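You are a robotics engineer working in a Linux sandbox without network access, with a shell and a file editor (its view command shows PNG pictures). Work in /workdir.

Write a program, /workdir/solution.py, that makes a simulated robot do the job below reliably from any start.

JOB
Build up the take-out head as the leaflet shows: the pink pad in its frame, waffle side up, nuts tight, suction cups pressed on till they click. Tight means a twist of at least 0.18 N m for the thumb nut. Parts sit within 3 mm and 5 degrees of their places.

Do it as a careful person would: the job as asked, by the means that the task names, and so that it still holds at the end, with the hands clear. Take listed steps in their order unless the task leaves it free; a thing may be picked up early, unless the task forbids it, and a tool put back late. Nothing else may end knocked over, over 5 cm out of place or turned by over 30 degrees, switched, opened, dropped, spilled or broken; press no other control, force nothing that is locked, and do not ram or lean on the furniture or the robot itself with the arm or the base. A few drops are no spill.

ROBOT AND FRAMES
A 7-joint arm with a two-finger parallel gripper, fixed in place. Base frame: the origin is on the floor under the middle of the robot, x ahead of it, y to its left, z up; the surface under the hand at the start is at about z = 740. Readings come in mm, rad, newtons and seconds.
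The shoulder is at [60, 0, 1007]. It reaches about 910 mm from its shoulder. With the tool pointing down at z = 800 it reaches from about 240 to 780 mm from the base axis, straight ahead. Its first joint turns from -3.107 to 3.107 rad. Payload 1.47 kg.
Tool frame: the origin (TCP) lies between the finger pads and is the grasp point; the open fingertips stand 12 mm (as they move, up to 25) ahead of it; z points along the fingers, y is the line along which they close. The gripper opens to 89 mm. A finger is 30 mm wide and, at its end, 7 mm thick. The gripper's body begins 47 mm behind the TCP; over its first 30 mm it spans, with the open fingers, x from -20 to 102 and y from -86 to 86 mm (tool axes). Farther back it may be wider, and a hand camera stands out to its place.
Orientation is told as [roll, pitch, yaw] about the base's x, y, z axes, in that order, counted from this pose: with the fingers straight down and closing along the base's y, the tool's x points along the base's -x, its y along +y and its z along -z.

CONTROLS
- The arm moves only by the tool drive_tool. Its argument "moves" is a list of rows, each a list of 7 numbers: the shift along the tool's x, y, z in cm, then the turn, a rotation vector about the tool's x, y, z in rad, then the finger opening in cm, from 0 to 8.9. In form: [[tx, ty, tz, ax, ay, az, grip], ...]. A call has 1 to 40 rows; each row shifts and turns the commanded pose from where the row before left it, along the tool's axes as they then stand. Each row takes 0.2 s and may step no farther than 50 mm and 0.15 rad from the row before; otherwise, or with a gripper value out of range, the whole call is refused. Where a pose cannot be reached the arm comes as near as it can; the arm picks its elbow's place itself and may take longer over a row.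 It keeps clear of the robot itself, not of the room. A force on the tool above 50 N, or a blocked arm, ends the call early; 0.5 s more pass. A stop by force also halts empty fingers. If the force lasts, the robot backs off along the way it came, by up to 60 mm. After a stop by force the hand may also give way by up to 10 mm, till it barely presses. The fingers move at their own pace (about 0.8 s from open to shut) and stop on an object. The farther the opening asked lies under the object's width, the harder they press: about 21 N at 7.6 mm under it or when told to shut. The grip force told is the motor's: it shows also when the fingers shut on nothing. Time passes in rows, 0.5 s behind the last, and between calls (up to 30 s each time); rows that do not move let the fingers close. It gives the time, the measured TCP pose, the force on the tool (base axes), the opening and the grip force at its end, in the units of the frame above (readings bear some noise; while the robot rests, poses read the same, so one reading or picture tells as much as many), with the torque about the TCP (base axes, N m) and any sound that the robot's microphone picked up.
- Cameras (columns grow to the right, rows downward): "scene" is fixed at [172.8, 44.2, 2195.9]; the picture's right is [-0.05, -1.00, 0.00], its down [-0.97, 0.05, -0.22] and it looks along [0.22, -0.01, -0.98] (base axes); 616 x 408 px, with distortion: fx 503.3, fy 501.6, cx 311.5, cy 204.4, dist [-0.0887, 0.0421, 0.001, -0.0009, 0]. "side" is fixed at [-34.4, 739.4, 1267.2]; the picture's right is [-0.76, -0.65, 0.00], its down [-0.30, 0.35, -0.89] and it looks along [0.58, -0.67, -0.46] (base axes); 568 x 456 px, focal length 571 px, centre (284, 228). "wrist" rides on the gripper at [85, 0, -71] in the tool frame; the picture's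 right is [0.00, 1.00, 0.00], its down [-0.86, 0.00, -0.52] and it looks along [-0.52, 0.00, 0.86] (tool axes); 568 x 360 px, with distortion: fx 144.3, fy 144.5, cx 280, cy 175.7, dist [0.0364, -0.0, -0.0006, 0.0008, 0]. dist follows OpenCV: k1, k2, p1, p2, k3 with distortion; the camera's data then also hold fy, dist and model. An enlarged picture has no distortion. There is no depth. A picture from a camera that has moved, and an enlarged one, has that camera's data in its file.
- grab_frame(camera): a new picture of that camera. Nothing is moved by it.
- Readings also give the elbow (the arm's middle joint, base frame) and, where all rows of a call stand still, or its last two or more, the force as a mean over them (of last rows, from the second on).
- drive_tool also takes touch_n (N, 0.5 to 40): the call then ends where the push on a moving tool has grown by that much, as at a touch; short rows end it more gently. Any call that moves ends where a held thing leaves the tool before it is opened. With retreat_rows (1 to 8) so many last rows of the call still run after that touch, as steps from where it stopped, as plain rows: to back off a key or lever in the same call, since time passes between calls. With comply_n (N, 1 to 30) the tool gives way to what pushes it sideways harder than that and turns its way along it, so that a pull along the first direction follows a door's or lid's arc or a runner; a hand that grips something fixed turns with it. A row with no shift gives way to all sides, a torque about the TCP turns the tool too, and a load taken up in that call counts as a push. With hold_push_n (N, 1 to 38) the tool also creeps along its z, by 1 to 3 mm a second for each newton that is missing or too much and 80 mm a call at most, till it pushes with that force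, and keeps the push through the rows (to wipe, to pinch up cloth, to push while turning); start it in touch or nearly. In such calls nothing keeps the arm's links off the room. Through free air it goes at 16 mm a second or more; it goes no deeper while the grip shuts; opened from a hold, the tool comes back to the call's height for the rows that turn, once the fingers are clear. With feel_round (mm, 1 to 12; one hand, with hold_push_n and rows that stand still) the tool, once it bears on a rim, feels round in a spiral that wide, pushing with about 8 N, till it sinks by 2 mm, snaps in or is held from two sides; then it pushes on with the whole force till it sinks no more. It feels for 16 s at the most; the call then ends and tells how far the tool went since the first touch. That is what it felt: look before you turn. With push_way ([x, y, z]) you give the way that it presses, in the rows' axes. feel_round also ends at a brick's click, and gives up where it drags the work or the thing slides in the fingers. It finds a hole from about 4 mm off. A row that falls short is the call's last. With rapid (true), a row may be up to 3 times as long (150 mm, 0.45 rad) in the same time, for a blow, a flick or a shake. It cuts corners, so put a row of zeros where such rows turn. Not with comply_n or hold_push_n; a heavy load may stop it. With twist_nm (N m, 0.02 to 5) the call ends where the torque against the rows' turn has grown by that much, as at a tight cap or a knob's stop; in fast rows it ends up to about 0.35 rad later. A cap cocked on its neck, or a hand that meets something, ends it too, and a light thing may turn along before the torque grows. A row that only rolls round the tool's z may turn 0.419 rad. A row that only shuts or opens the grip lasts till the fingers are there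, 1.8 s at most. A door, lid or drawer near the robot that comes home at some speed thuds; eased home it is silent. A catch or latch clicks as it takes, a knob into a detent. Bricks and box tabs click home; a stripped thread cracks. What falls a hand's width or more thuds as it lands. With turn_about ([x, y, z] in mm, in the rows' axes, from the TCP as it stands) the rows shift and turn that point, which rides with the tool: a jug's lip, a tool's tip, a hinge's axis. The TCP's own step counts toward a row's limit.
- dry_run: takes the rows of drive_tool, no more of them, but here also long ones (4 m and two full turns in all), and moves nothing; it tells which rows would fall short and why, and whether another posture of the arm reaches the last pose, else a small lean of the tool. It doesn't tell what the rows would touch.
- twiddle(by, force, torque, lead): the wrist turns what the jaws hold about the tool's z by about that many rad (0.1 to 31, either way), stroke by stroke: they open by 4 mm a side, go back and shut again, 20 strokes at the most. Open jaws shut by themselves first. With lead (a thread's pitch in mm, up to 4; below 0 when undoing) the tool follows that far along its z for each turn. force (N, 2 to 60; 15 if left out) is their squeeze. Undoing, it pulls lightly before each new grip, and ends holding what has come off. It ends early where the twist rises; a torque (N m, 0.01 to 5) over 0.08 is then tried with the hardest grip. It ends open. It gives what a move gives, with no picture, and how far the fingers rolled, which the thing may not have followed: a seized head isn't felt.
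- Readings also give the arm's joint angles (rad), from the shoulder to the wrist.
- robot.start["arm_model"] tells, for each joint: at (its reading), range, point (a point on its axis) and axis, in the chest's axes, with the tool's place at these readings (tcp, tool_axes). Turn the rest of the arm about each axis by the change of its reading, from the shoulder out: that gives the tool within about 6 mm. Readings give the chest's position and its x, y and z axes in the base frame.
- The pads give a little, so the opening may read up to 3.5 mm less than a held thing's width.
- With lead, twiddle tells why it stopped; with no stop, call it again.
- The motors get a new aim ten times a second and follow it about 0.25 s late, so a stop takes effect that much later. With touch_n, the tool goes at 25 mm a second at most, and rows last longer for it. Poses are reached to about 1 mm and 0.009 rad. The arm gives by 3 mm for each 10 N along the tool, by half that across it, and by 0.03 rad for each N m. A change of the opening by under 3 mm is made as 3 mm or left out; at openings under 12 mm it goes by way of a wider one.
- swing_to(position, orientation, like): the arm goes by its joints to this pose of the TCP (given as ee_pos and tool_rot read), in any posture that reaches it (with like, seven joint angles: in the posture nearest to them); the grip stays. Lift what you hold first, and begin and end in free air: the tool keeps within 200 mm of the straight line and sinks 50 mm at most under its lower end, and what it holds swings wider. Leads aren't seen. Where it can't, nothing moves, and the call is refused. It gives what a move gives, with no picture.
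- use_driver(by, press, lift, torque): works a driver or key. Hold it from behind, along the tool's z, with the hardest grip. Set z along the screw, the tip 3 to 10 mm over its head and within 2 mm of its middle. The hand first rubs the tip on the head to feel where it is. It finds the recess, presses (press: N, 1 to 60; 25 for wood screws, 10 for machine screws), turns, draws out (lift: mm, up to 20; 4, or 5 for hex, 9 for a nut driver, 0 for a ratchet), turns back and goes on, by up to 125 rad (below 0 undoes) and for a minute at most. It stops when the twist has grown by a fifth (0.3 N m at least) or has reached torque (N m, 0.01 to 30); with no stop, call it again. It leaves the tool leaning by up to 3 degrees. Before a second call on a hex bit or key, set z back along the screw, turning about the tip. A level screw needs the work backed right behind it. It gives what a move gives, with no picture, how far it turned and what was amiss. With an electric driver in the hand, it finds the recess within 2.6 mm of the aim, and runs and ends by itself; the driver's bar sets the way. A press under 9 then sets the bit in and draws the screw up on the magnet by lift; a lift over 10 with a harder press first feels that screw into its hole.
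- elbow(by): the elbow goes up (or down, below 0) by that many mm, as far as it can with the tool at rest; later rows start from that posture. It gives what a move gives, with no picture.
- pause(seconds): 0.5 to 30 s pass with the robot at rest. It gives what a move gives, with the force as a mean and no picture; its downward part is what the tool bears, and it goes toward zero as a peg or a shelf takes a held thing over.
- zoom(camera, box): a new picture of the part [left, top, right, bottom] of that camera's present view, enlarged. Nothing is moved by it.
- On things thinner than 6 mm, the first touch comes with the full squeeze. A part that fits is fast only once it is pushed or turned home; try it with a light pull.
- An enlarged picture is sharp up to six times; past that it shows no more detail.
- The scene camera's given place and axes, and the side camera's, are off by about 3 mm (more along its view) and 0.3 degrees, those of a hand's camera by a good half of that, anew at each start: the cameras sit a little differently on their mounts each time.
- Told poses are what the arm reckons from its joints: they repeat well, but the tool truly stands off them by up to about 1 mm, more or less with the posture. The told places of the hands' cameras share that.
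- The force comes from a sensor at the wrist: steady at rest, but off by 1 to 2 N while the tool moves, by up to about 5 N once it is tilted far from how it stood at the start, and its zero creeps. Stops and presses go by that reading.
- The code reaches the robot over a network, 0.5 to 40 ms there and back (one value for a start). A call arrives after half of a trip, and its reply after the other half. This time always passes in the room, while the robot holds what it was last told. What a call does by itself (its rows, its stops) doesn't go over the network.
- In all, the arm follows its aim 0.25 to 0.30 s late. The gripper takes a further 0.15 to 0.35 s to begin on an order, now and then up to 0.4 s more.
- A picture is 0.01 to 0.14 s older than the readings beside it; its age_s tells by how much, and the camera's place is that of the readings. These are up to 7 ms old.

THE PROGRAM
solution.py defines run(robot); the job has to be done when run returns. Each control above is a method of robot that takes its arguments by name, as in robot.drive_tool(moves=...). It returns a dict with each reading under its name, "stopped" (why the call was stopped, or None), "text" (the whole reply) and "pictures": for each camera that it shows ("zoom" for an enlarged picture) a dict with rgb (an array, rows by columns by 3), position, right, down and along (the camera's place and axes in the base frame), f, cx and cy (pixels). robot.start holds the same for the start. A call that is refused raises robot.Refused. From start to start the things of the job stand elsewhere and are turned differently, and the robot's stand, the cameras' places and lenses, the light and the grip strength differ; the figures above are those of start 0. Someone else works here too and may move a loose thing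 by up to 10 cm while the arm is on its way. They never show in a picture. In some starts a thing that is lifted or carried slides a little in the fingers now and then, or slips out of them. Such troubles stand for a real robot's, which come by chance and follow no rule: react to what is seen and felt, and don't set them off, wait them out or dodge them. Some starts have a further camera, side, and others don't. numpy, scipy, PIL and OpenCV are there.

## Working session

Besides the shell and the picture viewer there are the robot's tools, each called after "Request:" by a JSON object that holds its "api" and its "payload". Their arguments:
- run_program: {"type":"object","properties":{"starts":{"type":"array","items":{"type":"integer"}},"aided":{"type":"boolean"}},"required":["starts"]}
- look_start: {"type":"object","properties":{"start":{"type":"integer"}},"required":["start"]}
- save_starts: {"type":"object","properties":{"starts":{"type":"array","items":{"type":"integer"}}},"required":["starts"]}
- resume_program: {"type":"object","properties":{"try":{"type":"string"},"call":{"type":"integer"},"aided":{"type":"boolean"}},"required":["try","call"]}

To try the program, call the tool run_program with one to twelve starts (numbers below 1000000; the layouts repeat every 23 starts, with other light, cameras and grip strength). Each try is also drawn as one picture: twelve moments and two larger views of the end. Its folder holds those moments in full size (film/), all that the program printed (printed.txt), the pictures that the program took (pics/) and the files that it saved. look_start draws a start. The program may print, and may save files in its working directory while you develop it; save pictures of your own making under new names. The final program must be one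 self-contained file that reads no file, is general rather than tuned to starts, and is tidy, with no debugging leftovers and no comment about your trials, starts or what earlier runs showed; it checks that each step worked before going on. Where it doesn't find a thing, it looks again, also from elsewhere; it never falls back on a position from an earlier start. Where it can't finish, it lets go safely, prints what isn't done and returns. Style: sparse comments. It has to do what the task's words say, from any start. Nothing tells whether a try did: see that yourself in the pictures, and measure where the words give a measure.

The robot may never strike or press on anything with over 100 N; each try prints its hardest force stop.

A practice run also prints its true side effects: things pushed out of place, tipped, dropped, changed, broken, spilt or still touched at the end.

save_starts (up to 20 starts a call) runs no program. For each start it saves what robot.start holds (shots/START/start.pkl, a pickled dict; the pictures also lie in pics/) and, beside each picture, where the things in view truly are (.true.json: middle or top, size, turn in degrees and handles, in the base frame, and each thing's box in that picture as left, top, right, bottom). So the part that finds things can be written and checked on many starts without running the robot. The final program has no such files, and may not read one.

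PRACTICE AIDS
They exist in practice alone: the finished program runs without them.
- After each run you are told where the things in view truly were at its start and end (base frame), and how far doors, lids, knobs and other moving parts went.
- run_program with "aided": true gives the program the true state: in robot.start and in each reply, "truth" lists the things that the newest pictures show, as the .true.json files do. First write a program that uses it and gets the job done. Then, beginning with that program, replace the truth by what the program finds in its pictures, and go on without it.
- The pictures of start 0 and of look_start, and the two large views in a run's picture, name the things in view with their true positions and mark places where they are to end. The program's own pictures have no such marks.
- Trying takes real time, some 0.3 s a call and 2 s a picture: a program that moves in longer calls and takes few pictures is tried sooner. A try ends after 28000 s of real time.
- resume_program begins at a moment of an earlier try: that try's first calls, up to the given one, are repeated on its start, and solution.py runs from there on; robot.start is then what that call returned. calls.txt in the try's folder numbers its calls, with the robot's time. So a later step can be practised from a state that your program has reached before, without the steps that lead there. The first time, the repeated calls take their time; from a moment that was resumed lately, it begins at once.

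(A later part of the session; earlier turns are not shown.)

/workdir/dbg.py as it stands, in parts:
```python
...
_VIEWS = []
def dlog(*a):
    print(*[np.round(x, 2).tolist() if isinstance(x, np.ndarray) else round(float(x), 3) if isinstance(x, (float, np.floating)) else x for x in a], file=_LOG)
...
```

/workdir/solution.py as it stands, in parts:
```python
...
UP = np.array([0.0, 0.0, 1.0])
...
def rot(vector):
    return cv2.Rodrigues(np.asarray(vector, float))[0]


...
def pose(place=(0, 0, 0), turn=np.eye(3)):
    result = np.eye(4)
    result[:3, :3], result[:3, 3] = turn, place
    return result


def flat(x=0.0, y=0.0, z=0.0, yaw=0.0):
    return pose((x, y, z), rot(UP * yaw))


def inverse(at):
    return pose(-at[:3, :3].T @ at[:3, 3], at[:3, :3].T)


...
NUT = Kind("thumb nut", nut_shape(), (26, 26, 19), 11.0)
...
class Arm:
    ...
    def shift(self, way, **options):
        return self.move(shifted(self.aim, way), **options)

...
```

```bash
cd /workdir && ls -la . src runs && cat src/a_geom.py src/b_parts.py
```

```text
.:
total 120
drwxr-xr-x  8 agent agent  4096 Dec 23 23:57 .
drwxr-xr-x 22 root  root   4096 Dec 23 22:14 ..
-rw-r--r--  1 agent agent  5658 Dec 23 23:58 ba.py
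-rw-r--r--  1 agent agent   931 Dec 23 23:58 ba2.py
-rw-r--r--  1 agent agent  1643 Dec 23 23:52 dbg.py
-rw-r--r--  1 agent agent  1102 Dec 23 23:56 dev.py
-rw-r--r--  1 agent agent  3495 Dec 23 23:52 exp.py
-rw-r--r--  1 agent agent  4525 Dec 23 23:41 explib.py
-rw-r--r--  1 agent agent   593 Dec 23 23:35 mont.py
-rw-r--r--  1 agent agent   949 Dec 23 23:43 ortho_test.py
drwxr-xr-x  2 agent agent  4096 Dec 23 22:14 pics
drwxr-xr-x 18 agent agent  4096 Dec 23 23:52 runs
drwxr-xr-x 14 agent agent  4096 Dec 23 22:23 shots
-rw-r--r--  1 agent agent 29803 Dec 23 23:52 solution.py
drwxr-xr-x  2 agent agent  4096 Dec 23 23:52 src
drwxr-xr-x  3 agent agent  4096 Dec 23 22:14 start0
-rw-r--r--  1 agent agent  1038 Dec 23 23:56 t1.py
-rw-r--r--  1 agent agent  1168 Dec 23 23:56 t2.py
-rw-r--r--  1 agent agent   610 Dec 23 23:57 t3.py
drwxr-xr-x  2 agent agent  4096 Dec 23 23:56 tmp

runs:
total 72
drwxr-xr-x 18 agent agent 4096 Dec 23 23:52 .
drwxr-xr-x  8 agent agent 4096 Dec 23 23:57 ..
drwxr-xr-x  4 agent agent 4096 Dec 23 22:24 002_start0
drwxr-xr-x  4 agent agent 4096 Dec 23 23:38 003_start0
drwxr-xr-x  4 agent agent 4096 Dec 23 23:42 004_start0
drwxr-xr-x  4 agent agent 4096 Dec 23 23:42 004_start1
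drwxr-xr-x  4 agent agent 4096 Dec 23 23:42 004_start10
drwxr-xr-x  4 agent agent 4096 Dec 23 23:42 004_start11
drwxr-xr-x  4 agent agent 4096 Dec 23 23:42 004_start2
drwxr-xr-x  4 agent agent 4096 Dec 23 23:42 004_start3
drwxr-xr-x  4 agent agent 4096 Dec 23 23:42 004_start4
drwxr-xr-x  4 agent agent 4096 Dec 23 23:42 004_start5
drwxr-xr-x  4 agent agent 4096 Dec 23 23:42 004_start6
drwxr-xr-x  4 agent agent 4096 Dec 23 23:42 004_start7
drwxr-xr-x  4 agent agent 4096 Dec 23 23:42 004_start8
drwxr-xr-x  4 agent agent 4096 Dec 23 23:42 004_start9
drwxr-xr-x  4 agent agent 4096 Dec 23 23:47 005_start0
drwxr-xr-x  4 agent agent 4096 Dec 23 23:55 006_start0

src:
total 44
drwxr-xr-x 2 agent agent 4096 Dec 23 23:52 .
drwxr-xr-x 8 agent agent 4096 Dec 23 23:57 ..
-rw-r--r-- 1 agent agent 5629 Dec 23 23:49 a_geom.py
-rw-r--r-- 1 agent agent 3775 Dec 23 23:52 b_parts.py
-rw-r--r-- 1 agent agent 9115 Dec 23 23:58 c_fit.py
-rw-r--r-- 1 agent agent 6065 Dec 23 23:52 d_arm.py
-rw-r--r-- 1 agent agent 1846 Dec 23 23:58 e_eyes.py
"""Builds up the take-out head: plate, pad, frame, two nuts, two arms, two nuts, four cups.

Lengths are in mm and angles in rad. Poses are 4 x 4 matrices in the robot's base frame.
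"""
import itertools
import math

import cv2
import numpy as np
from scipy import ndimage
from scipy.spatial.transform import Rotation

PI = math.pi
UP = np.array([0.0, 0.0, 1.0])
DOWN = np.diag([-1.0, 1.0, -1.0])


class Trouble(Exception):
    """A step did not work out."""


# ---------------------------------------------------------------- geometry

def rot(vector):
    return cv2.Rodrigues(np.asarray(vector, float))[0]


def rotvec(matrix):
    return Rotation.from_matrix(matrix).as_rotvec()


def wrap(angle, period=2 * PI):
    return (angle + period / 2) % period - period / 2


def norm(vector):
    return float(np.linalg.norm(vector))


def pose(place=(0, 0, 0), turn=np.eye(3)):
    result = np.eye(4)
    result[:3, :3], result[:3, 3] = turn, place
    return result


def flat(x=0.0, y=0.0, z=0.0, yaw=0.0):
    return pose((x, y, z), rot(UP * yaw))


def inverse(at):
    return pose(-at[:3, :3].T @ at[:3, 3], at[:3, :3].T)


def apply(at, points):
    return np.asarray(points, float) @ at[:3, :3].T + at[:3, 3]


def yaw_of(at):
    return math.atan2(at[1, 0], at[0, 0])


def lean_of(at):
    return math.acos(np.clip(at[2, 2], -1, 1))


def shifted(at, shift):
    return pose(at[:3, 3] + shift, at[:3, :3])


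def nudged(at, change, axes=np.eye(3)):
    """The pose after a shift and a turn about its own origin, both along the given axes."""
    return pose(at[:3, 3] + axes @ change[:3], rot(axes @ change[3:]) @ at[:3, :3])


class Shape:
    """A thing as points on its edges, to match with pictures, and as convex solids."""

    def __init__(self, step=2.0):
        self.step = step
        self.points, self.tangents = np.zeros((0, 3)), np.zeros((0, 3))
        self.solids, self.posts = [], []

    def add(self, points, tangents):
        self.points = np.vstack([self.points, points])
        self.tangents = np.vstack([self.tangents, np.broadcast_to(tangents, points.shape)])
        return self

    def line(self, start, end):
        start, way = np.array(start, float), np.subtract(end, start)
        count = max(1, round(norm(way) / self.step))
        return self.add(start + np.outer((np.arange(count) + 0.5) / count, way), way / norm(way))

    def outline(self, length, width, z, x=0.0, y=0.0):
        corners = [(x + i * length / 2, y + j * width / 2, z) for i, j in ((1, 1), (-1, 1), (-1, -1), (1, -1))]
        for k in range(4):
            self.line(corners[k - 1], corners[k])
        return self

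    def circle(self, radius, z, x=0.0, y=0.0):
        angles = np.linspace(0, 2 * PI, max(20, round(2 * PI * radius / self.step)), endpoint=False)
        c, s = np.cos(angles), np.sin(angles)
        return self.add(np.c_[x + radius * c, y + radius * s, 0 * c + z], np.c_[-s, c, 0 * c])

    def block(self, length, width, low, high, x=0.0, y=0.0):
        limits = [x + length / 2, y + width / 2, high, length / 2 - x, width / 2 - y, -low]
        self.solids.append((np.vstack([np.eye(3), -np.eye(3)]), np.array(limits)))
        return self

    def box(self, length, width, low, high, x=0.0, y=0.0):
        for i, j in itertools.product((-0.5, 0.5), repeat=2):
            self.line((x + i * length, y + j * width, low), (x + i * length, y + j * width, high))
        self.outline(length, width, low, x, y).outline(length, width, high, x, y)
        return self.block(length, width, low, high, x, y)

    def drum(self, radius, low, high, x=0.0, y=0.0):
        angles = np.arange(16) * PI / 8
        sides = np.c_[np.cos(angles), np.sin(angles), 0 * angles]
        limits = np.r_[sides @ (x, y, 0) + radius * math.cos(PI / 16), high, -low]
        self.solids.append((np.vstack([sides, UP, -UP]), limits))
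        return self

    def post(self, radius, low, high, x=0.0, y=0.0):
        self.posts.append((radius, low, high, x, y))
        return self.drum(radius, low, high, x, y)

    def edges(self, eye):
        """The edge points and their directions, with the posts' outlines as seen from eye."""
        seen = Shape(self.step).add(self.points, self.tangents)
        for radius, low, high, x, y in self.posts:
            away = math.hypot(eye[0] - x, eye[1] - y)
            if away > 2 * radius:
                for side in (-1, 1):
                    angle = math.atan2(eye[1] - y, eye[0] - x) + side * math.acos(radius / away)
                    foot = (x + radius * math.cos(angle), y + radius * math.sin(angle))
                    seen.line((*foot, low), (*foot, high))
        return seen.points, seen.tangents

    def placed(self, at):
        """The solids with the thing at this pose."""
        turned = [(sides @ at[:3, :3].T, limits) for sides, limits in self.solids]
        return [(sides, limits + sides @ at[:3, 3]) for sides, limits in turned]


def hidden(points, eye, solids):
    """Which of the points have one of the solids between them and the eye."""
    result = np.zeros(len(points), bool)
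    for sides, limits in solids:
        room, rate = limits - 0.15 - points @ sides.T, (eye - points) @ sides.T
        share = room / np.where(np.abs(rate) < 1e-9, 1e-9, rate)
        enter = np.where(rate < 0, share, 0).max(axis=1)
        result |= enter < np.minimum(np.where(rate >= 0, share, 1).min(axis=1), 1)
    return result


def clearance(points, solids):
    """The least distance of the points from the solids; below zero inside."""
    return min(((points @ sides.T - limits).max(axis=1).min() for sides, limits in solids), default=1e3)


# ---------------------------------------------------------------- the things

TABLE = 740.0
DECK, GROOVE = 32.2, 28.3            # heights of the head's plate and of its grooves over the table
INNER, OUTER, FITTING = 53.0, 108.0, 48.2   # the studs and an arm's fittings, from the middle
INNER_TIP, OUTER_TIP = 73.0, 56.8
POCKET = 9.0                         # height of the pocket's floor in the backing plate


def head_shape():
    shape = Shape(3.0).outline(194.2, 55.8, DECK).outline(256, 55.8, 21.4).outline(129.5, 109.5, 7.7)
    shape.block(256, 55.8, 21.4, GROOVE).block(194.2, 55.8, 21.4, DECK).block(129.5, 109.5, 0, 7.7).drum(20, 0, 22)
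    for side in (-1, 1):
        shape.outline(9.3, 55.8, DECK, side * 123.3).block(9.3, 55.8, 21.4, DECK, side * 123.3)
        shape.outline(21.5, 55.8, GROOVE, side * OUTER)
    shape.step = 1.6
    for side, (x, foot, tip) in itertools.product((-1, 1), ((INNER, DECK, INNER_TIP), (OUTER, GROOVE, OUTER_TIP))):
        shape.post(2.9, foot, tip - 1, side * x).circle(1.9, tip, side * x)
    return shape


def slab_shape(height, length, width):
    shape = Shape().box(127.9, 55.3, 0, height).outline(length, width, height)
    return shape.circle(3.6, height, -INNER).circle(3.6, height, INNER)


def pad_shape():
    shape = Shape().outline(65.8, 44.1, 22.4).outline(65.8, 44.1, 1.7).outline(63.5, 41.5, 26)
    shape.block(65.8, 44.1, 1.7, 22.4).block(63.5, 41.5, 0, 26)
    shape.step = 4.0
    for i, j in itertools.product(range(8), range(5)):
        shape.outline(5.3, 5.5, 26, (i - 3.5) * 7.65, (j - 2) * 7.85)
    return shape


def arm_shape():
    shape = Shape().box(119.5, 19.4, 0, 14).circle(3.6, 14)
    for x in (-FITTING, FITTING):
        corners = [(x + 7.2 * math.cos(k * PI / 3), 7.2 * math.sin(k * PI / 3), 29.8) for k in range(6)]
        for k in range(6):
            shape.line(corners[k - 1], corners[k])
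        shape.drum(6.4, 14, 29.8, x).post(3.4, 29.8, 36.5, x).circle(2.0, 37.8, x)
    return shape


def nut_shape():
    shape = Shape(1.1).post(12.9, 8.8, 18).post(9, 0, 8.8).drum(12, 18, 19)
    return shape.circle(12.9, 18.2).circle(12.9, 8.8).circle(3.27, 19).circle(9, 0)


def cup_shape():
    shape = Shape(1.1).circle(13.5, 21.3).drum(13.5, 20.7, 21.3).circle(12.5, 12.3).drum(12.5, 11.3, 12.3)
    return shape.post(7.85, 0, 8).drum(8, 8, 21).circle(7.85, 0)


def leaflet_shape():
    return Shape(6.0).outline(420, 297, 0, 0, 148.5).block(420, 297, -150, 0, 0, 148.5)


class Kind:
    """A kind of loose part: its shape, its size, and how high over its foot the fingertips grip it."""

    def __init__(self, name, shape, size, grip_height):
        self.name, self.shape, self.grip_height = name, shape, grip_height
        self.length, self.width, self.height = size
        self.round = self.length == self.width
        self.corners = np.array(list(itertools.product((-0.5, 0.5), (-0.5, 0.5), (0, 1)))) * size


HEAD, LEAFLET = head_shape(), leaflet_shape()
PLATE = Kind("backing plate", slab_shape(12, 67.2, 45.1), (128, 55.6, 12), 2.0)
PAD = Kind("pad", pad_shape(), (66, 44, 26), 7.0)
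FRAME = Kind("pad frame", slab_shape(14, 67.4, 45.8), (128, 55.6, 14), 2.0)
ARM = Kind("cup arm", arm_shape(), (120, 20, 38), 5.5)
NUT = Kind("thumb nut", nut_shape(), (26, 26, 19), 11.0)
CUP = Kind("suction cup", cup_shape(), (27, 27, 21.5), 3.0)


def fingertip(gap):
    """How far the fingertips stand ahead of the TCP at this opening."""
    return math.sqrt(57 ** 2 - (gap - 17) ** 2 / 4) - 32


def finger_shape(gap):
    shape, tip = Shape(), fingertip(gap)
    for side, (low, high, thick) in itertools.product((-1, 1), ((0, 20, 10), (20, 40, 15), (40, 75, 36))):
        shape.block(33, thick, tip - high, tip - low + 1, 0, side * (gap + thick - 2) / 2)
    return shape
```

```bash
cd /workdir && cat src/c_fit.py src/d_arm.py src/e_eyes.py
```

```text
# ---------------------------------------------------------------- fitting shapes to pictures

def camera_pose(picture):
    axes = np.array([picture["right"], picture["down"], picture["along"]]).T
    return pose(picture["position"], Rotation.from_matrix(axes).as_matrix())


def edge_maps(image):
    """How clearly an edge runs through each pixel, for 8 directions of its normal; soft shadows drop out."""
    sharp = cv2.GaussianBlur(image, (0, 0), 0.9) - cv2.GaussianBlur(image, (0, 0), 4)
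    across, down = (cv2.Sobel(sharp, cv2.CV_32F, *order, scale=1 / 8) for order in ((1, 0), (0, 1)))
    xx, xy, yy = (cv2.GaussianBlur(a.mean(axis=2), (0, 0), 0.8) for a in (across * across, across * down, down * down))
    floor = (0.7 + 0.018 * cv2.GaussianBlur(image.mean(axis=2), (0, 0), 3)) ** 2
    maps = []
    for angle in np.arange(8) * PI / 4:
        lead = np.maximum((xx - yy) * math.cos(angle) + 2 * xy * math.sin(angle), 0)
        maps.append(lead ** 2 / ((xx + yy + 1e-6) * (xx + yy + floor)))
    return np.array(maps, np.float32)


def direction_bins(normals):
    return np.rint(np.arctan2(normals[:, 1], normals[:, 0]) * 8 / PI).astype(int) % 8


class View:
    """An enlarged picture and the pose of its camera."""

    def __init__(self, picture, at):
        self.rgb, self.at = picture["rgb"], at
        self.image = cv2.GaussianBlur(self.rgb.astype(np.float32), (0, 0), 0.7)
        self.focal, self.centre = picture["f"], np.array([picture["cx"], picture["cy"]]) - 0.5
        self.size = np.array(self.rgb.shape[1::-1])
        self.maps = {}

    def pixels(self, points):
        """Pixels of points that are given in the camera's axes."""
        return self.focal * points[..., :2] / np.maximum(points[..., 2:], 1.0) + self.centre

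    def project(self, points):
        return self.pixels(apply(inverse(self.at), points))

    def inside(self, pixels, margin=3):
        return ((pixels >= margin) & (pixels <= self.size - 1 - margin)).all(axis=-1)

    def sample(self, pixels):
        pixels = pixels.astype(np.float32)
        return cv2.remap(self.image, pixels[..., 0], pixels[..., 1], cv2.INTER_LINEAR,
                         borderMode=cv2.BORDER_REPLICATE)

    def edges(self, blur):
        if not self.maps:
            self.maps[0] = edge_maps(self.rgb.astype(np.float32))
        if blur not in self.maps:
            self.maps[blur] = np.array([cv2.GaussianBlur(layer, (0, 0), blur) for layer in self.maps[0]])
        return self.maps[blur]


class Trace:
    """How sharply a picture changes across each visible edge point of a shape."""

    def __init__(self, view, shape, relative, covers, reach):
        eye = inverse(relative)[:3, 3]
        points, tangents = shape.edges(eye)
        pixels = view.pixels(apply(relative, points))
        along = view.pixels(apply(relative, points + 0.1 * tangents)) - pixels
        keep = ~hidden(points, eye, shape.solids)
        self.possible = int(keep.sum())
        keep &= view.inside(pixels) & ~hidden(apply(view.at @ relative, points), view.at[:3, 3], covers)
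        self.view, self.points, self.pixels, self.reach = view, points[keep], pixels[keep], reach
        along = along[keep] / np.maximum(np.linalg.norm(along[keep], axis=1, keepdims=True), 1e-9)
        self.normals = along[:, ::-1] * (1, -1)
        self.strength = np.zeros((len(self.points), 2 * reach + 1))
        if len(self.points):
            grid = self.pixels[:, None] + np.arange(-reach - 7, reach + 8)[:, None] * self.normals[:, None]
            level = sum(view.sample(grid + k * along[:, None]) for k in (-2, -1, 0, 1, 2)) / 5
            slope = np.gradient(level, axis=1)
            slope -= ndimage.median_filter(slope, (1, 11, 1))
            light = ndimage.uniform_filter1d(level.mean(axis=2), 9, axis=1)
            self.slope = np.sqrt((slope ** 2).mean(axis=2))[:, 7:-7]
            self.strength = self.slope / (0.45 + 0.008 * light[:, 7:-7])

    def offsets(self, relative):
        """How far each edge point moves across its edge with the shape at another pose."""
        return ((self.view.pixels(apply(relative, self.points)) - self.pixels) * self.normals).sum(axis=1)

    def peaks(self):
        """For each point the offset of the nearest clear edge in the picture, and its weight."""
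        if not len(self.points):
            return np.zeros(0), np.zeros(0)
        left, middle, right = self.slope[:, :-2], self.slope[:, 1:-1], self.slope[:, 2:]
        steps = np.arange(1 - self.reach, self.reach)
        worth = np.where((middle >= left) & (middle > right), self.strength[:, 1:-1], 0)
        best = (np.sqrt(worth) * np.exp(-0.5 * (steps / (0.6 * self.reach)) ** 2)).argmax(axis=1)
        rows = np.arange(len(best))
        left, middle, right, worth = (a[rows, best] for a in (left, middle, right, worth))
        fine = 0.5 * (left - right) / np.minimum(left - 2 * middle + right, -1e-6)
        return steps[best] + np.clip(fine, -0.5, 0.5), worth ** 2 / (worth ** 2 + 1.5)


def jacobian(trace, relative_of, values, scales):
    here = trace.offsets(relative_of(values))
    steps = np.diag(1e-3 * scales)
    return np.array([trace.offsets(relative_of(values + step)) - here for step in steps]).T * 1e3


def scan(view, shape, guess, spans, covers, axes, count):
    """Tries a grid of changes to the pose; gives the best few and the grid's steps."""
    to_camera, spans = inverse(view.at), np.array(spans, float)
    trace = Trace(view, shape, to_camera @ guess, covers, 2)
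    if len(trace.points) < 8:
        return [], 0 * spans
    rows = np.arange(0, len(trace.points), 1 + len(trace.points) // 200)
    points, bins = trace.points[rows], direction_bins(trace.normals[rows])
    moved = [view.project(apply(nudged(guess, step, axes), points)) for step in np.diag(spans) * 1e-3]
    sway = np.percentile(np.linalg.norm(moved - trace.pixels[rows], axis=2), 85, axis=1) * 1e3
    cell = 1.5
    while np.prod(2 * np.rint(sway / cell) + 1) > 40000:
        cell *= 1.2
    counts = np.rint(sway / cell).astype(int)
    ranges = [np.arange(-n, n + 1) * span / max(n, 1) for n, span in zip(counts, spans)]
    shifts, turns = (np.array(list(itertools.product(*part))) for part in (ranges[:3], ranges[3:]))
    moves = (shifts @ axes.T @ to_camera[:3, :3].T).astype(np.float32)
    maps, scores = view.edges(round(0.45 * cell, 1)), []
    for turn in turns:
        seen = apply(to_camera @ nudged(guess, np.r_[0, 0, 0, turn], axes), points).astype(np.float32)
        pixels = np.clip(view.pixels(seen + moves[:, None]) + 0.5, 0, view.size - 1).astype(np.int32)
        scores.append(maps[bins, pixels[..., 1], pixels[..., 0]].mean(axis=1))
    scores = np.array(scores).T.reshape(2 * counts + 1)
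    tops = np.argwhere(scores == ndimage.maximum_filter(scores, 3, mode="nearest"))
    tops = tops[np.argsort(-scores[tuple(tops.T)])[:count]]
    return [np.array([r[i] for r, i in zip(ranges, top)]) for top in tops], spans / np.maximum(counts, 1) * (cell > 2.5)


def refine(sights, shape, values, priors, sigmas):
    """Fits the values to the edges in sights of (view, relative_of, covers).

    Gives the values, the share of edge points that match and the share of them that is in view.
    """
    values, sigmas = np.array(values, float), np.array(sigmas, float)
    for reach, slack in ((6, 3.0), (4, 2.0), (3, 1.2), (3, 0.8), (3, 0.8)):
        normal, pull = np.eye(len(values)), (priors - values) / sigmas
        matched = seen = possible = 0
        for view, relative_of, covers in sights:
            trace = Trace(view, shape, relative_of(values), covers, reach)
            offsets, weights = trace.peaks()
            moves = jacobian(trace, relative_of, values, sigmas)
            matched += ((weights > 0.5) & (np.abs(offsets) < 1.3)).sum()
            seen, possible = seen + len(offsets), possible + trace.possible
            weights = 0.3 * weights / (1 + (offsets / slack) ** 2) ** 2
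            normal += moves.T @ (moves * weights[:, None])
            pull += moves.T @ (weights * offsets)
        values = values + sigmas * np.linalg.solve(normal, pull)
    return values, matched / max(seen, 1), seen / max(possible, 1)


def fit(view, shape, guess, spans, sigmas, covers=(), axes=np.eye(3), tries=3):
    """The pose near guess at which the shape matches the view, the match and the share in view.

    The spans that are searched and the sigmas that are expected are for shifts along the axes
    and turns about them.
    """
    to_camera, zero, results = inverse(view.at), np.zeros(6), []

    def relative_of(change):
        return to_camera @ nudged(guess, change, axes)

    starts, steps = scan(view, shape, guess, spans, covers, axes, tries)
    for start in starts or [zero]:
        if steps.any():
            start = start + sum(scan(view, shape, nudged(guess, start, axes), 1.3 * steps, covers, axes, 1)[0])
        change, match, share = refine([(view, relative_of, covers)], shape, start, zero, np.maximum(sigmas, 1e-5))
        results.append((nudged(guess, change, axes), match, share))
    return max(results, key=lambda result: result[1])


# ---------------------------------------------------------------- moving the arm

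def tool_turn(yaw, tilt=0.0):
    """The tool's axes at this yaw, leaning by tilt toward the side of the hand camera."""
    return rot(UP * yaw) @ DOWN @ rot((0, tilt, 0))


class Arm:
    def __init__(self, robot):
        self.robot = robot
        model, chest = robot.start["arm_model"], np.array(robot.start["chest position"])
        self.zero = np.array(model["at"])
        self.low, self.high = np.array(model["range"]).T
        self.pivots, self.axes = np.array(model["point"]) + chest, np.array(model["axis"])
        self.tool = pose(np.array(model["tcp"]) + chest, Rotation.from_matrix(np.array(model["tool_axes"]).T).as_matrix())
        self.shoulder = self.pivots[0]
        self.note(robot.start)
        self.aim, self.opening = self.at, min(self.gap, 89.0)

    def note(self, reply):
        self.reply = reply
        self.at = pose(reply["ee_pos"], Rotation.from_euler("xyz", reply["tool_rot"]).as_matrix() @ DOWN)
        self.gap, self.force = reply["finger_gap"], np.array(reply.get("mean force", reply["contact_force"]))
        return reply

    def bearing(self, place):
        return math.atan2(place[1] - self.shoulder[1], place[0] - self.shoulder[0])

    def distance(self, place):
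        return norm(place[:2] - self.shoulder[:2])

    def forward(self, joints):
        total, pivots, axes = np.eye(4), [], []
        for change, pivot, axis in zip(joints - self.zero, self.pivots, self.axes):
            pivots.append(apply(total, pivot))
            axes.append(total[:3, :3] @ axis)
            turn = rot(axis * change)
            total = total @ pose(pivot - turn @ pivot, turn)
        return total @ self.tool, np.array(pivots), np.array(axes)

    def joints_for(self, goal, spare=0.12):
        """The joint angles that reach the pose with the elbow up, or None."""
        joints = np.array([self.bearing(goal[:3, 3]), 0.5, 0, 1.6, 0, 1.0, PI - self.split(goal)[1]])
        free = [0, 1, 3, 4, 5, 6]
        for _ in range(25):
            at, pivots, axes = self.forward(joints)
            error = np.r_[(goal[:3, 3] - at[:3, 3]) / 300, rotvec(goal[:3, :3] @ at[:3, :3].T)]
            if np.abs(error).max() < 1e-3:
                within = (joints > self.low + spare).all() and (joints < self.high - spare).all()
                return joints if within and joints[3] > 0.5 and joints[5] > 0.15 else None
            rates = np.vstack([np.cross(axes, at[:3, 3] - pivots).T / 300, axes.T])[:, free]
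            step = np.linalg.solve(rates.T @ rates + 1e-4 * np.eye(6), rates.T @ error)
            joints[free] += step * min(1.0, 0.4 / np.abs(step).max())
        return None

    def reaches(self, *goals):
        return all(self.joints_for(goal) is not None for goal in goals)

    def split(self, at):
        """A tool pose's lean as a rotation vector, and its yaw from the arm's bearing, 0 to 2 pi."""
        axis = np.cross(-UP, at[:3, 2])
        lean = axis * math.atan2(norm(axis), -at[2, 2]) / max(norm(axis), 1e-9)
        level = rot(-lean) @ at[:3, :3]
        return lean, (math.atan2(-level[0, 1], level[1, 1]) - self.bearing(at[:3, 3])) % (2 * PI)

    def path(self, start, goal, step=45.0):
        """Poses along a straight line; the wrist turns the way that its range allows."""
        (lean, yaw), (last_lean, last_yaw) = self.split(start), self.split(goal)
        here, there = start[:3, 3], goal[:3, 3]
        sweep = self.bearing(there) - self.bearing(here)
        turn = math.hypot(abs(last_yaw - yaw + sweep) + 0.3 * abs(sweep), norm(last_lean - lean))
        count = max(1, math.ceil(norm(there - here) / step), math.ceil(turn / 0.13))
        poses = []
        for share in np.arange(1, count + 1) / count:
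            place = here + share * (there - here)
            level = tool_turn(yaw + share * (last_yaw - yaw) + self.bearing(place))
            poses.append(pose(place, rot(lean + share * (last_lean - lean)) @ level))
        return poses

    def drive(self, poses, still=0, **options):
        """Runs through the poses; gives why the arm stopped early, or None."""
        poses = [self.aim] + list(poses)
        poses += poses[-1:] * still
        steps = [inverse(a) @ b for a, b in zip(poses, poses[1:])]
        rows = [[*(s[:3, 3] / 10).tolist(), *rotvec(s[:3, :3]).tolist(), self.opening / 10] for s in steps]
        for first in range(0, len(rows), 40):
            stop = self.note(self.robot.drive_tool(moves=rows[first:first + 40], **options))["stopped"]
            goal = poses[min(first + 40, len(rows))]
            error = np.r_[self.at[:3, 3] - goal[:3, 3], rotvec(self.at[:3, :3] @ goal[:3, :3].T)]
            if stop and "row's line" in stop:
                way = goal[:3, 3] - poses[first][:3, 3]
                self.aim = shifted(goal, way * (error[:3] @ way) / max(way @ way, 1e-9))
            elif stop or norm(error[:3]) > 6 + 0.4 * norm(self.force) or norm(error[3:]) > 0.04:
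                self.aim, stop = self.at, stop or "fell short"
            elif norm(self.force) < 3:
                self.aim = nudged(goal, error * (0.8 if norm(goal[:3, 3] - poses[first][:3, 3]) > 100 else 0.35))
            else:
                self.aim = goal
            if stop:
                return stop
        return None

    def move(self, *goals, step=45.0, still=0, **options):
        poses = [self.aim]
        for goal in goals:
            poses += self.path(poses[-1], goal, step)
        return self.drive(poses[1:], still, **options)

    def shift(self, way, **options):
        return self.move(shifted(self.aim, way), **options)

    def grip(self, opening):
        self.opening = float(np.clip(opening, 0, 89))
        self.drive([], still=2)

    def swing(self, goal):
        turn = Rotation.from_matrix(goal[:3, :3] @ DOWN).as_euler("xyz")
        self.note(self.robot.swing_to(position=goal[:3, 3].tolist(), orientation=turn.tolist(),
                                      like=self.joints_for(goal).tolist()))
        self.aim = self.at


# ---------------------------------------------------------------- the cameras

class Eyes:
    def __init__(self, robot, arm):
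        self.robot, self.arm = robot, arm
        self.lenses = robot.start["pictures"]
        self.mount = inverse(arm.at) @ camera_pose(self.lenses["wrist"])
        self.scene = camera_pose(self.lenses["scene"])

    def camera(self, name):
        return self.arm.at @ self.mount if name == "wrist" else self.scene

    def whole_pixels(self, camera, points):
        """Where the points lie in a camera's whole picture."""
        lens = self.lenses[camera]
        seen = apply(inverse(self.camera(camera)), points)
        seen[:, 2] = np.maximum(seen[:, 2], 0.4 * np.linalg.norm(seen[:, :2], axis=1))
        inner = np.array([[lens["f"], 0, lens["cx"]], [0, lens.get("fy", lens["f"]), lens["cy"]], [0, 0, 1]])
        return cv2.projectPoints(seen, np.zeros(3), np.zeros(3), inner, np.array(lens.get("dist", np.zeros(5)), float))[0][:, 0]

    def zoom(self, camera, low, high):
        size = np.array(self.lenses[camera]["rgb"].shape[1::-1], float)
        half = size / 2 * np.clip(((high - low) / size).max(), 1 / 6, 0.98)
        middle = np.clip((low + high) / 2, half, size - half)
        reply = self.robot.zoom(camera=camera, box=[*(middle - half).tolist(), *(middle + half).tolist()])
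        return View(reply["pictures"]["zoom"], self.camera(camera))

    def look(self, points, margin=10.0, camera="wrist"):
        """An enlarged picture that shows the points and the margin round them."""
        around = np.vstack([np.reshape(points, (-1, 3)) + (i, j, 0) for i in (-margin, margin) for j in (-margin, margin)])
        pixels = np.clip(self.whole_pixels(camera, around), 0, self.lenses[camera]["rgb"].shape[1::-1])
        return self.zoom(camera, pixels.min(axis=0), pixels.max(axis=0))
```

```bash
cd /workdir && cat dbg.py exp.py dev.py mont.py
```

```text
import pickle as _pk
_LOG = open('log.txt', 'w', buffering=1)
_VIEWS = []
def dlog(*a):
    print(*[np.round(x, 2).tolist() if isinstance(x, np.ndarray) else round(float(x), 3) if isinstance(x, (float, np.floating)) else x for x in a], file=_LOG)
class Spy:
    def __init__(s, robot):
        s._r = robot; s.start = robot.start; s.Refused = robot.Refused; s.n = 0
    def __getattr__(s, name):
        f = getattr(s._r, name)
        def call(**k):
            r = f(**k); s.n += 1
            if name in ('zoom', 'grab_frame'):
                dlog('  #%d' % s.n, name, k.get('camera'))
            elif name != 'dry_run':
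                opt = {a: b for a, b in k.items() if a not in ('moves', 'position', 'orientation', 'like')}
                extra = [l for l in r['text'].split('\n') if l.split(':')[0] not in ('time', 'ee_pos', 'tool_rot', 'contact_force', 'moment', 'finger_gap', 'gripper_force', 'joint angles', 'elbow', 'chest position', 'chest axes', 'mean force', "joints allow a turn about the tool's z of", 'stops so far')]
                extra = [l.replace('the force on the tool changed by as much as was asked; the commanded pose now lies on the row\'s line, as far along as the tool got', 'TOUCH') for l in extra]
                dlog('  #%d' % s.n, name[:5], len(k.get('moves', [])), opt or '', 't', r['time'], r['ee_pos'], r['tool_rot'], 'F', r['contact_force'], 'Mz', r['moment'][2], 'g', r['finger_gap'], r['gripper_force'], 'q3', r['joint angles'][2], *extra, [x for x in r if x not in s.start and x not in ('mean force', "joints allow a turn about the tool's z of")] or '')
            return r
        return call
def run(robot):
    robot=Spy(robot); arm=Arm(robot); eyes=Eyes(robot,arm)
    eyes.fixes['wrist']=pose((-1.15,.65,.37),rot((-.0023,-.0012,-.0032)))
    head=flat(619.63,21.91,740.2,1.572)
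    arm.swing(pose((450,200,950),tool_turn(1.57)))
    def up(z=890): arm.shift(UP*(z-arm.aim[2,3]))
    def pick(kind,guess,yaw):
        R=tool_turn(yaw); arm.opening=min(89,kind.width+22)
        arm.move(pose((*guess[:2,3],890),R),pose((*guess[:2,3],820),R),still=1)
        sp=0 if kind.round else .05
        at,m,sh=fit(eyes.look(apply(guess,kind.corners)),kind.shape,guess,[5,5,0,0,0,sp],[5,5,.3,0,0,sp],finger_shape(arm.gap).placed(arm.at))
        dlog('PICK',kind.name,at[:3,3],yaw_of(at),m,sh)
        if not kind.round: R=tool_turn(yaw+wrap(yaw_of(at)-yaw,PI))
        g=pose(at[:3,3]+UP*(kind.grip_height+fingertip(kind.width)),R)
        arm.move(shifted(g,UP*25)); arm.move(g,step=5,touch_n=5); arm.grip(0)
        h=inverse(arm.at)@at; up(); return h
    def place(kind,h,goal,above):
        R=lambda: goal@inverse(h)
        t=R()
        if kind.round: t=pose(goal[:3,3]-tool_turn(2.4)@h[:3,3],tool_turn(2.4))
        arm.move(pose((*t[:2,3],890),t[:3,:3]),shifted(t,UP*above),still=1)
        g=arm.at@h; sp=0 if kind.round else .03
        v=eyes.look(apply(g,kind.corners))
        at,m,sh=fit(v,kind.shape,g,[3,0,3,0,.05,0],[3,1,3,.01,.05,sp],finger_shape(arm.gap).placed(arm.at),arm.at[:3,:3])
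        h2=inverse(arm.at)@at; dlog('HELD',h[:3,3],h2[:3,3],rotvec(h2[:3,:3]@h[:3,:3].T)*57.3,m,sh)
        hd,m,sh=fit(v,HEAD,head,[1.5,1.5,0,0,0,0],[1,1,.3,0,0,.002],finger_shape(arm.gap).placed(arm.at)+kind.shape.placed(at))
        dlog('HEAD',hd[:3,3]-head[:3,3],m,sh)
        t=pose(goal[:3,3]-t[:3,:3]@h2[:3,3],t[:3,:3]) if kind.round else goal@inverse(h2)
        dlog('seat',t[:3,3])
        arm.move(shifted(t,UP*above)); arm.move(shifted(t,-UP*2),step=3,touch_n=4); return t
    def leave(kind,goal):
        arm.grip(kind.width+8); up(860); arm.drive([],still=1); sp=0 if kind.round else .03
        at,m,sh=fit(eyes.look(apply(goal,kind.corners)),kind.shape,goal,[2,2,3,0,0,sp],[2,2,3,.02,.02,sp],finger_shape(arm.gap).placed(arm.at))
        dlog('PLACED',(inverse(goal)@at)[:3,3],rotvec((inverse(goal)@at)[:3,:3])*57.3,m,sh); up(); return at
    def same(h,goal): return goal if (goal@inverse(h))[1,0]<0 else goal@flat(yaw=PI)
    h=pick(PLATE,flat(369,248,740.2,.526),.526+PI); g=same(h,head@flat(z=DECK)); place(PLATE,h,g,48); p=leave(PLATE,g)
    h=pick(PAD,flat(526,235,740.2,-.467),-.467+PI); g=same(h,flat(*p[:2,3],740.2+DECK+POCKET,yaw_of(p))); place(PAD,h,g,20); leave(PAD,g)
    h=pick(FRAME,flat(650.6,390.5,740.2,1.881),1.881); g=same(h,head@flat(z=DECK+12)); place(FRAME,h,g,36); leave(FRAME,g)
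    h=pick(ARM,flat(458.7,25,740.2,1.278),1.278); g=head@flat(OUTER,0,GROOVE,PI/2); g=g if (g@inverse(h))[0,0]>0 else g@flat(yaw=PI); place(ARM,h,g,36); a=leave(ARM,g)
    h=pick(CUP,flat(320,-72.4,740.2),2.4); g=flat(*apply(a,(FITTING,0,29.8))); t=place(CUP,h,g,16)
    for k in range(5): arm.shift(-UP*2,still=2)
    leave(CUP,g)
    h=pick(NUT,flat(510.4,-206,740.2),2.4); g=flat(*apply(head,(-INNER,0,DECK+26))); place(NUT,h,g,22)
    for k in range(6):
        r=arm.note(robot.twiddle(by=6.28,lead=1.0,torque=.25)); arm.aim=arm.at
        v=eyes.look(apply(g,NUT.corners),15)
        at,m,sh=fit(v,NUT.shape,shifted(g,UP*8),[0,0,10,0,0,0],[.3,.3,10,0,0,0],finger_shape(arm.gap).placed(arm.at)); dlog('NUT',at[:3,3]-g[:3,3],m,sh)
    arm.opening=arm.gap; up()
import pickle, glob
from mont import mont
for f in sorted(glob.glob('/workdir/src/[a-y]_*.py')): exec(open(f).read())
def overlay(view, items, gamma=.55, scale=2, crop=False):
    img=((view.rgb/255.)**gamma*255).astype(np.uint8); img=cv2.resize(img,None,fx=scale,fy=scale,interpolation=cv2.INTER_CUBIC); allp=[]
    for shape,at,covers in items:
        t=Trace(view,shape,inverse(view.at)@at,covers,3); o,w=t.peaks()
        for p,oo,ww in zip(t.pixels,o,w):
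            q=((p+.5)*scale-.5)*8
            cv2.circle(img,(int(q[0]),int(q[1])),8,(0,255,0) if ww>.5 and abs(oo)<1.3 else (255,0,0),-1,cv2.LINE_AA,3); allp.append(q/8)
    if crop and allp:
        a=np.array(allp); lo=np.maximum(a.min(0)-25,0).astype(int); hi=(a.max(0)+25).astype(int); img=img[lo[1]:hi[1],lo[0]:hi[0]]
    return np.ascontiguousarray(img)
import json
from PIL import Image
def pics(run):
    return sorted(glob.glob(f'{run}/pics/*_zoom.png'))
def loadpic(f):
    d=json.load(open(f[:-4]+'.json')); d['rgb']=np.array(Image.open(f).convert('RGB')); return d
def gam(rgb,g=.6): return ((rgb/255.)**g*255).astype(np.uint8)
import sys
from PIL import Image
def mont(files, out, cols=2, scale=1.0):
    ims=[Image.open(f).convert('RGB') if isinstance(f,str) else Image.fromarray(f) for f in files]
    ims=[i.resize((int(i.width*scale),int(i.height*scale)),Image.LANCZOS) if scale!=1 else i for i in ims]
    w=max(i.width for i in ims); h=max(i.height for i in ims)
    rows=(len(ims)+cols-1)//cols
    M=Image.new('RGB',(w*cols,h*rows))
    for k,i in enumerate(ims): M.paste(i,((k%cols)*w,(k//cols)*h))
    M.save(out)
if __name__=='__main__':
    mont(sys.argv[4:],sys.argv[1],int(sys.argv[2]),float(sys.argv[3]))
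```

```bash
cd /workdir && python - <<'E'
s=open('exp.py').read()
s=s.replace("""    eyes.fixes['wrist']=pose((-1.15,.65,.37),rot((-.0023,-.0012,-.0032)))
    head=flat(619.63,21.91,740.2,1.572)""","""    eyes.mount=pose((84.22,-1.13,-70.31),Rotation.from_matrix([[.0021,-.8551,-.5184],[1,.0033,-.0014],[.0029,-.5184,.8551]]).as_matrix())
    head=flat(619.26,20.86,740.3,1.573)""")
s=s.replace("[3,0,3,0,.05,0],[3,1,3,.01,.05,sp]","[3,1,3,0,.05,0],[3,1,3,.01,.05,sp]")
s=s.replace("""    for k in range(5): arm.shift(-UP*2,still=2)
""","""    for k in range(6): arm.shift(-UP*2,still=2)
""")
open('exp.py','w').write(s)
d=open('dbg.py').read()
d+='''
def dview(tag, view, **k):
    _VIEWS.append(dict(tag=tag, rgb=view.rgb, at=view.at, f=view.focal, cx=view.centre[0] + .5, cy=view.centre[1] + .5, **k))
def dsave():
    _pk.dump(_VIEWS, open('views.pkl', 'wb'))
'''
open('dbg.py','w').write(d)
s=open('exp.py').read()
s=s.replace("        h2=inverse(arm.at)@at;","        dview('held',v,arm=arm.at,gap=arm.gap,kind=kind.name,guess=g,fit=at); dsave()\n        h2=inverse(arm.at)@at;")
s=s.replace("dlog('NUT',at[:3,3]-g[:3,3],m,sh)","dlog('NUT',at[:3,3]-g[:3,3],m,sh); dview('nut',v,arm=arm.at,gap=arm.gap,kind=NUT.name,guess=g,fit=at); dsave()")
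open('exp.py','w').write(s)
E
cat src/[a-y]_*.py dbg.py exp.py > solution.py
```

```text
(no output)
```

Request:
{"api": "run_program", "payload": {"starts": [0]}}

```text
start 0: the program ran to its end; ended at 315 s after 105 calls; force stops 0; side effects: none; picture: runs/007_start0/film.png
truly, at the start (base frame, mm): backing plate middle [369.0, 247.0, 746.0], turned 30.0 degrees; pink waffle pad middle [527.0, 234.0, 753.0], turned -27.0 degrees; pad frame middle [651.0, 389.0, 747.0], turned 108.0 degrees; cup arm middle [459.0, 24.0, 759.0], turned 163.0 degrees; cup arm middle [843.0, -218.0, 759.0], turned 175.0 degrees; thumb nut middle [552.0, -314.0, 749.0], turned 105.0 degrees; suction cup middle [732.0, 96.0, 751.0], turned 1.0 degrees; thumb nut middle [493.0, -106.0, 749.0], turned -20.0 degrees; suction cup middle [642.0, -158.0, 751.0], turned -175.0 degrees; thumb nut middle [510.0, -208.0, 749.0], turned 112.0 degrees; suction cup middle [320.0, -74.0, 751.0], turned -172.0 degrees; thumb nut middle [571.0, -401.0, 749.0], turned 73.0 degrees; suction cup middle [749.0, -274.0, 751.0], turned 73.0 degrees
truly, at the end (base frame, mm): backing plate middle [620.0, 20.0, 778.0], turned -90.0 degrees; pink waffle pad middle [620.0, 20.0, 793.0], turned -90.0 degrees; pad frame middle [620.0, 20.0, 791.0], turned 90.0 degrees; cup arm middle [619.0, 128.0, 787.0], turned -90.0 degrees; cup arm middle [843.0, -218.0, 759.0], turned 175.0 degrees; thumb nut middle [552.0, -314.0, 749.0], turned 105.0 degrees; suction cup middle [732.0, 96.0, 751.0], turned 1.0 degrees; thumb nut middle [493.0, -106.0, 749.0], turned -20.0 degrees; suction cup middle [642.0, -158.0, 751.0], turned -175.0 degrees; thumb nut middle [620.0, -33.0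, 808.0], turned 123.0 degrees; suction cup middle [572.0, 128.0, 810.0], turned -172.0 degrees; thumb nut middle [571.0, -401.0, 749.0], turned 73.0 degrees; suction cup middle [749.0, -274.0, 751.0], turned 73.0 degrees; leaflet middle [922.0, 126.0, 873.0], turned -101.0 degrees
```

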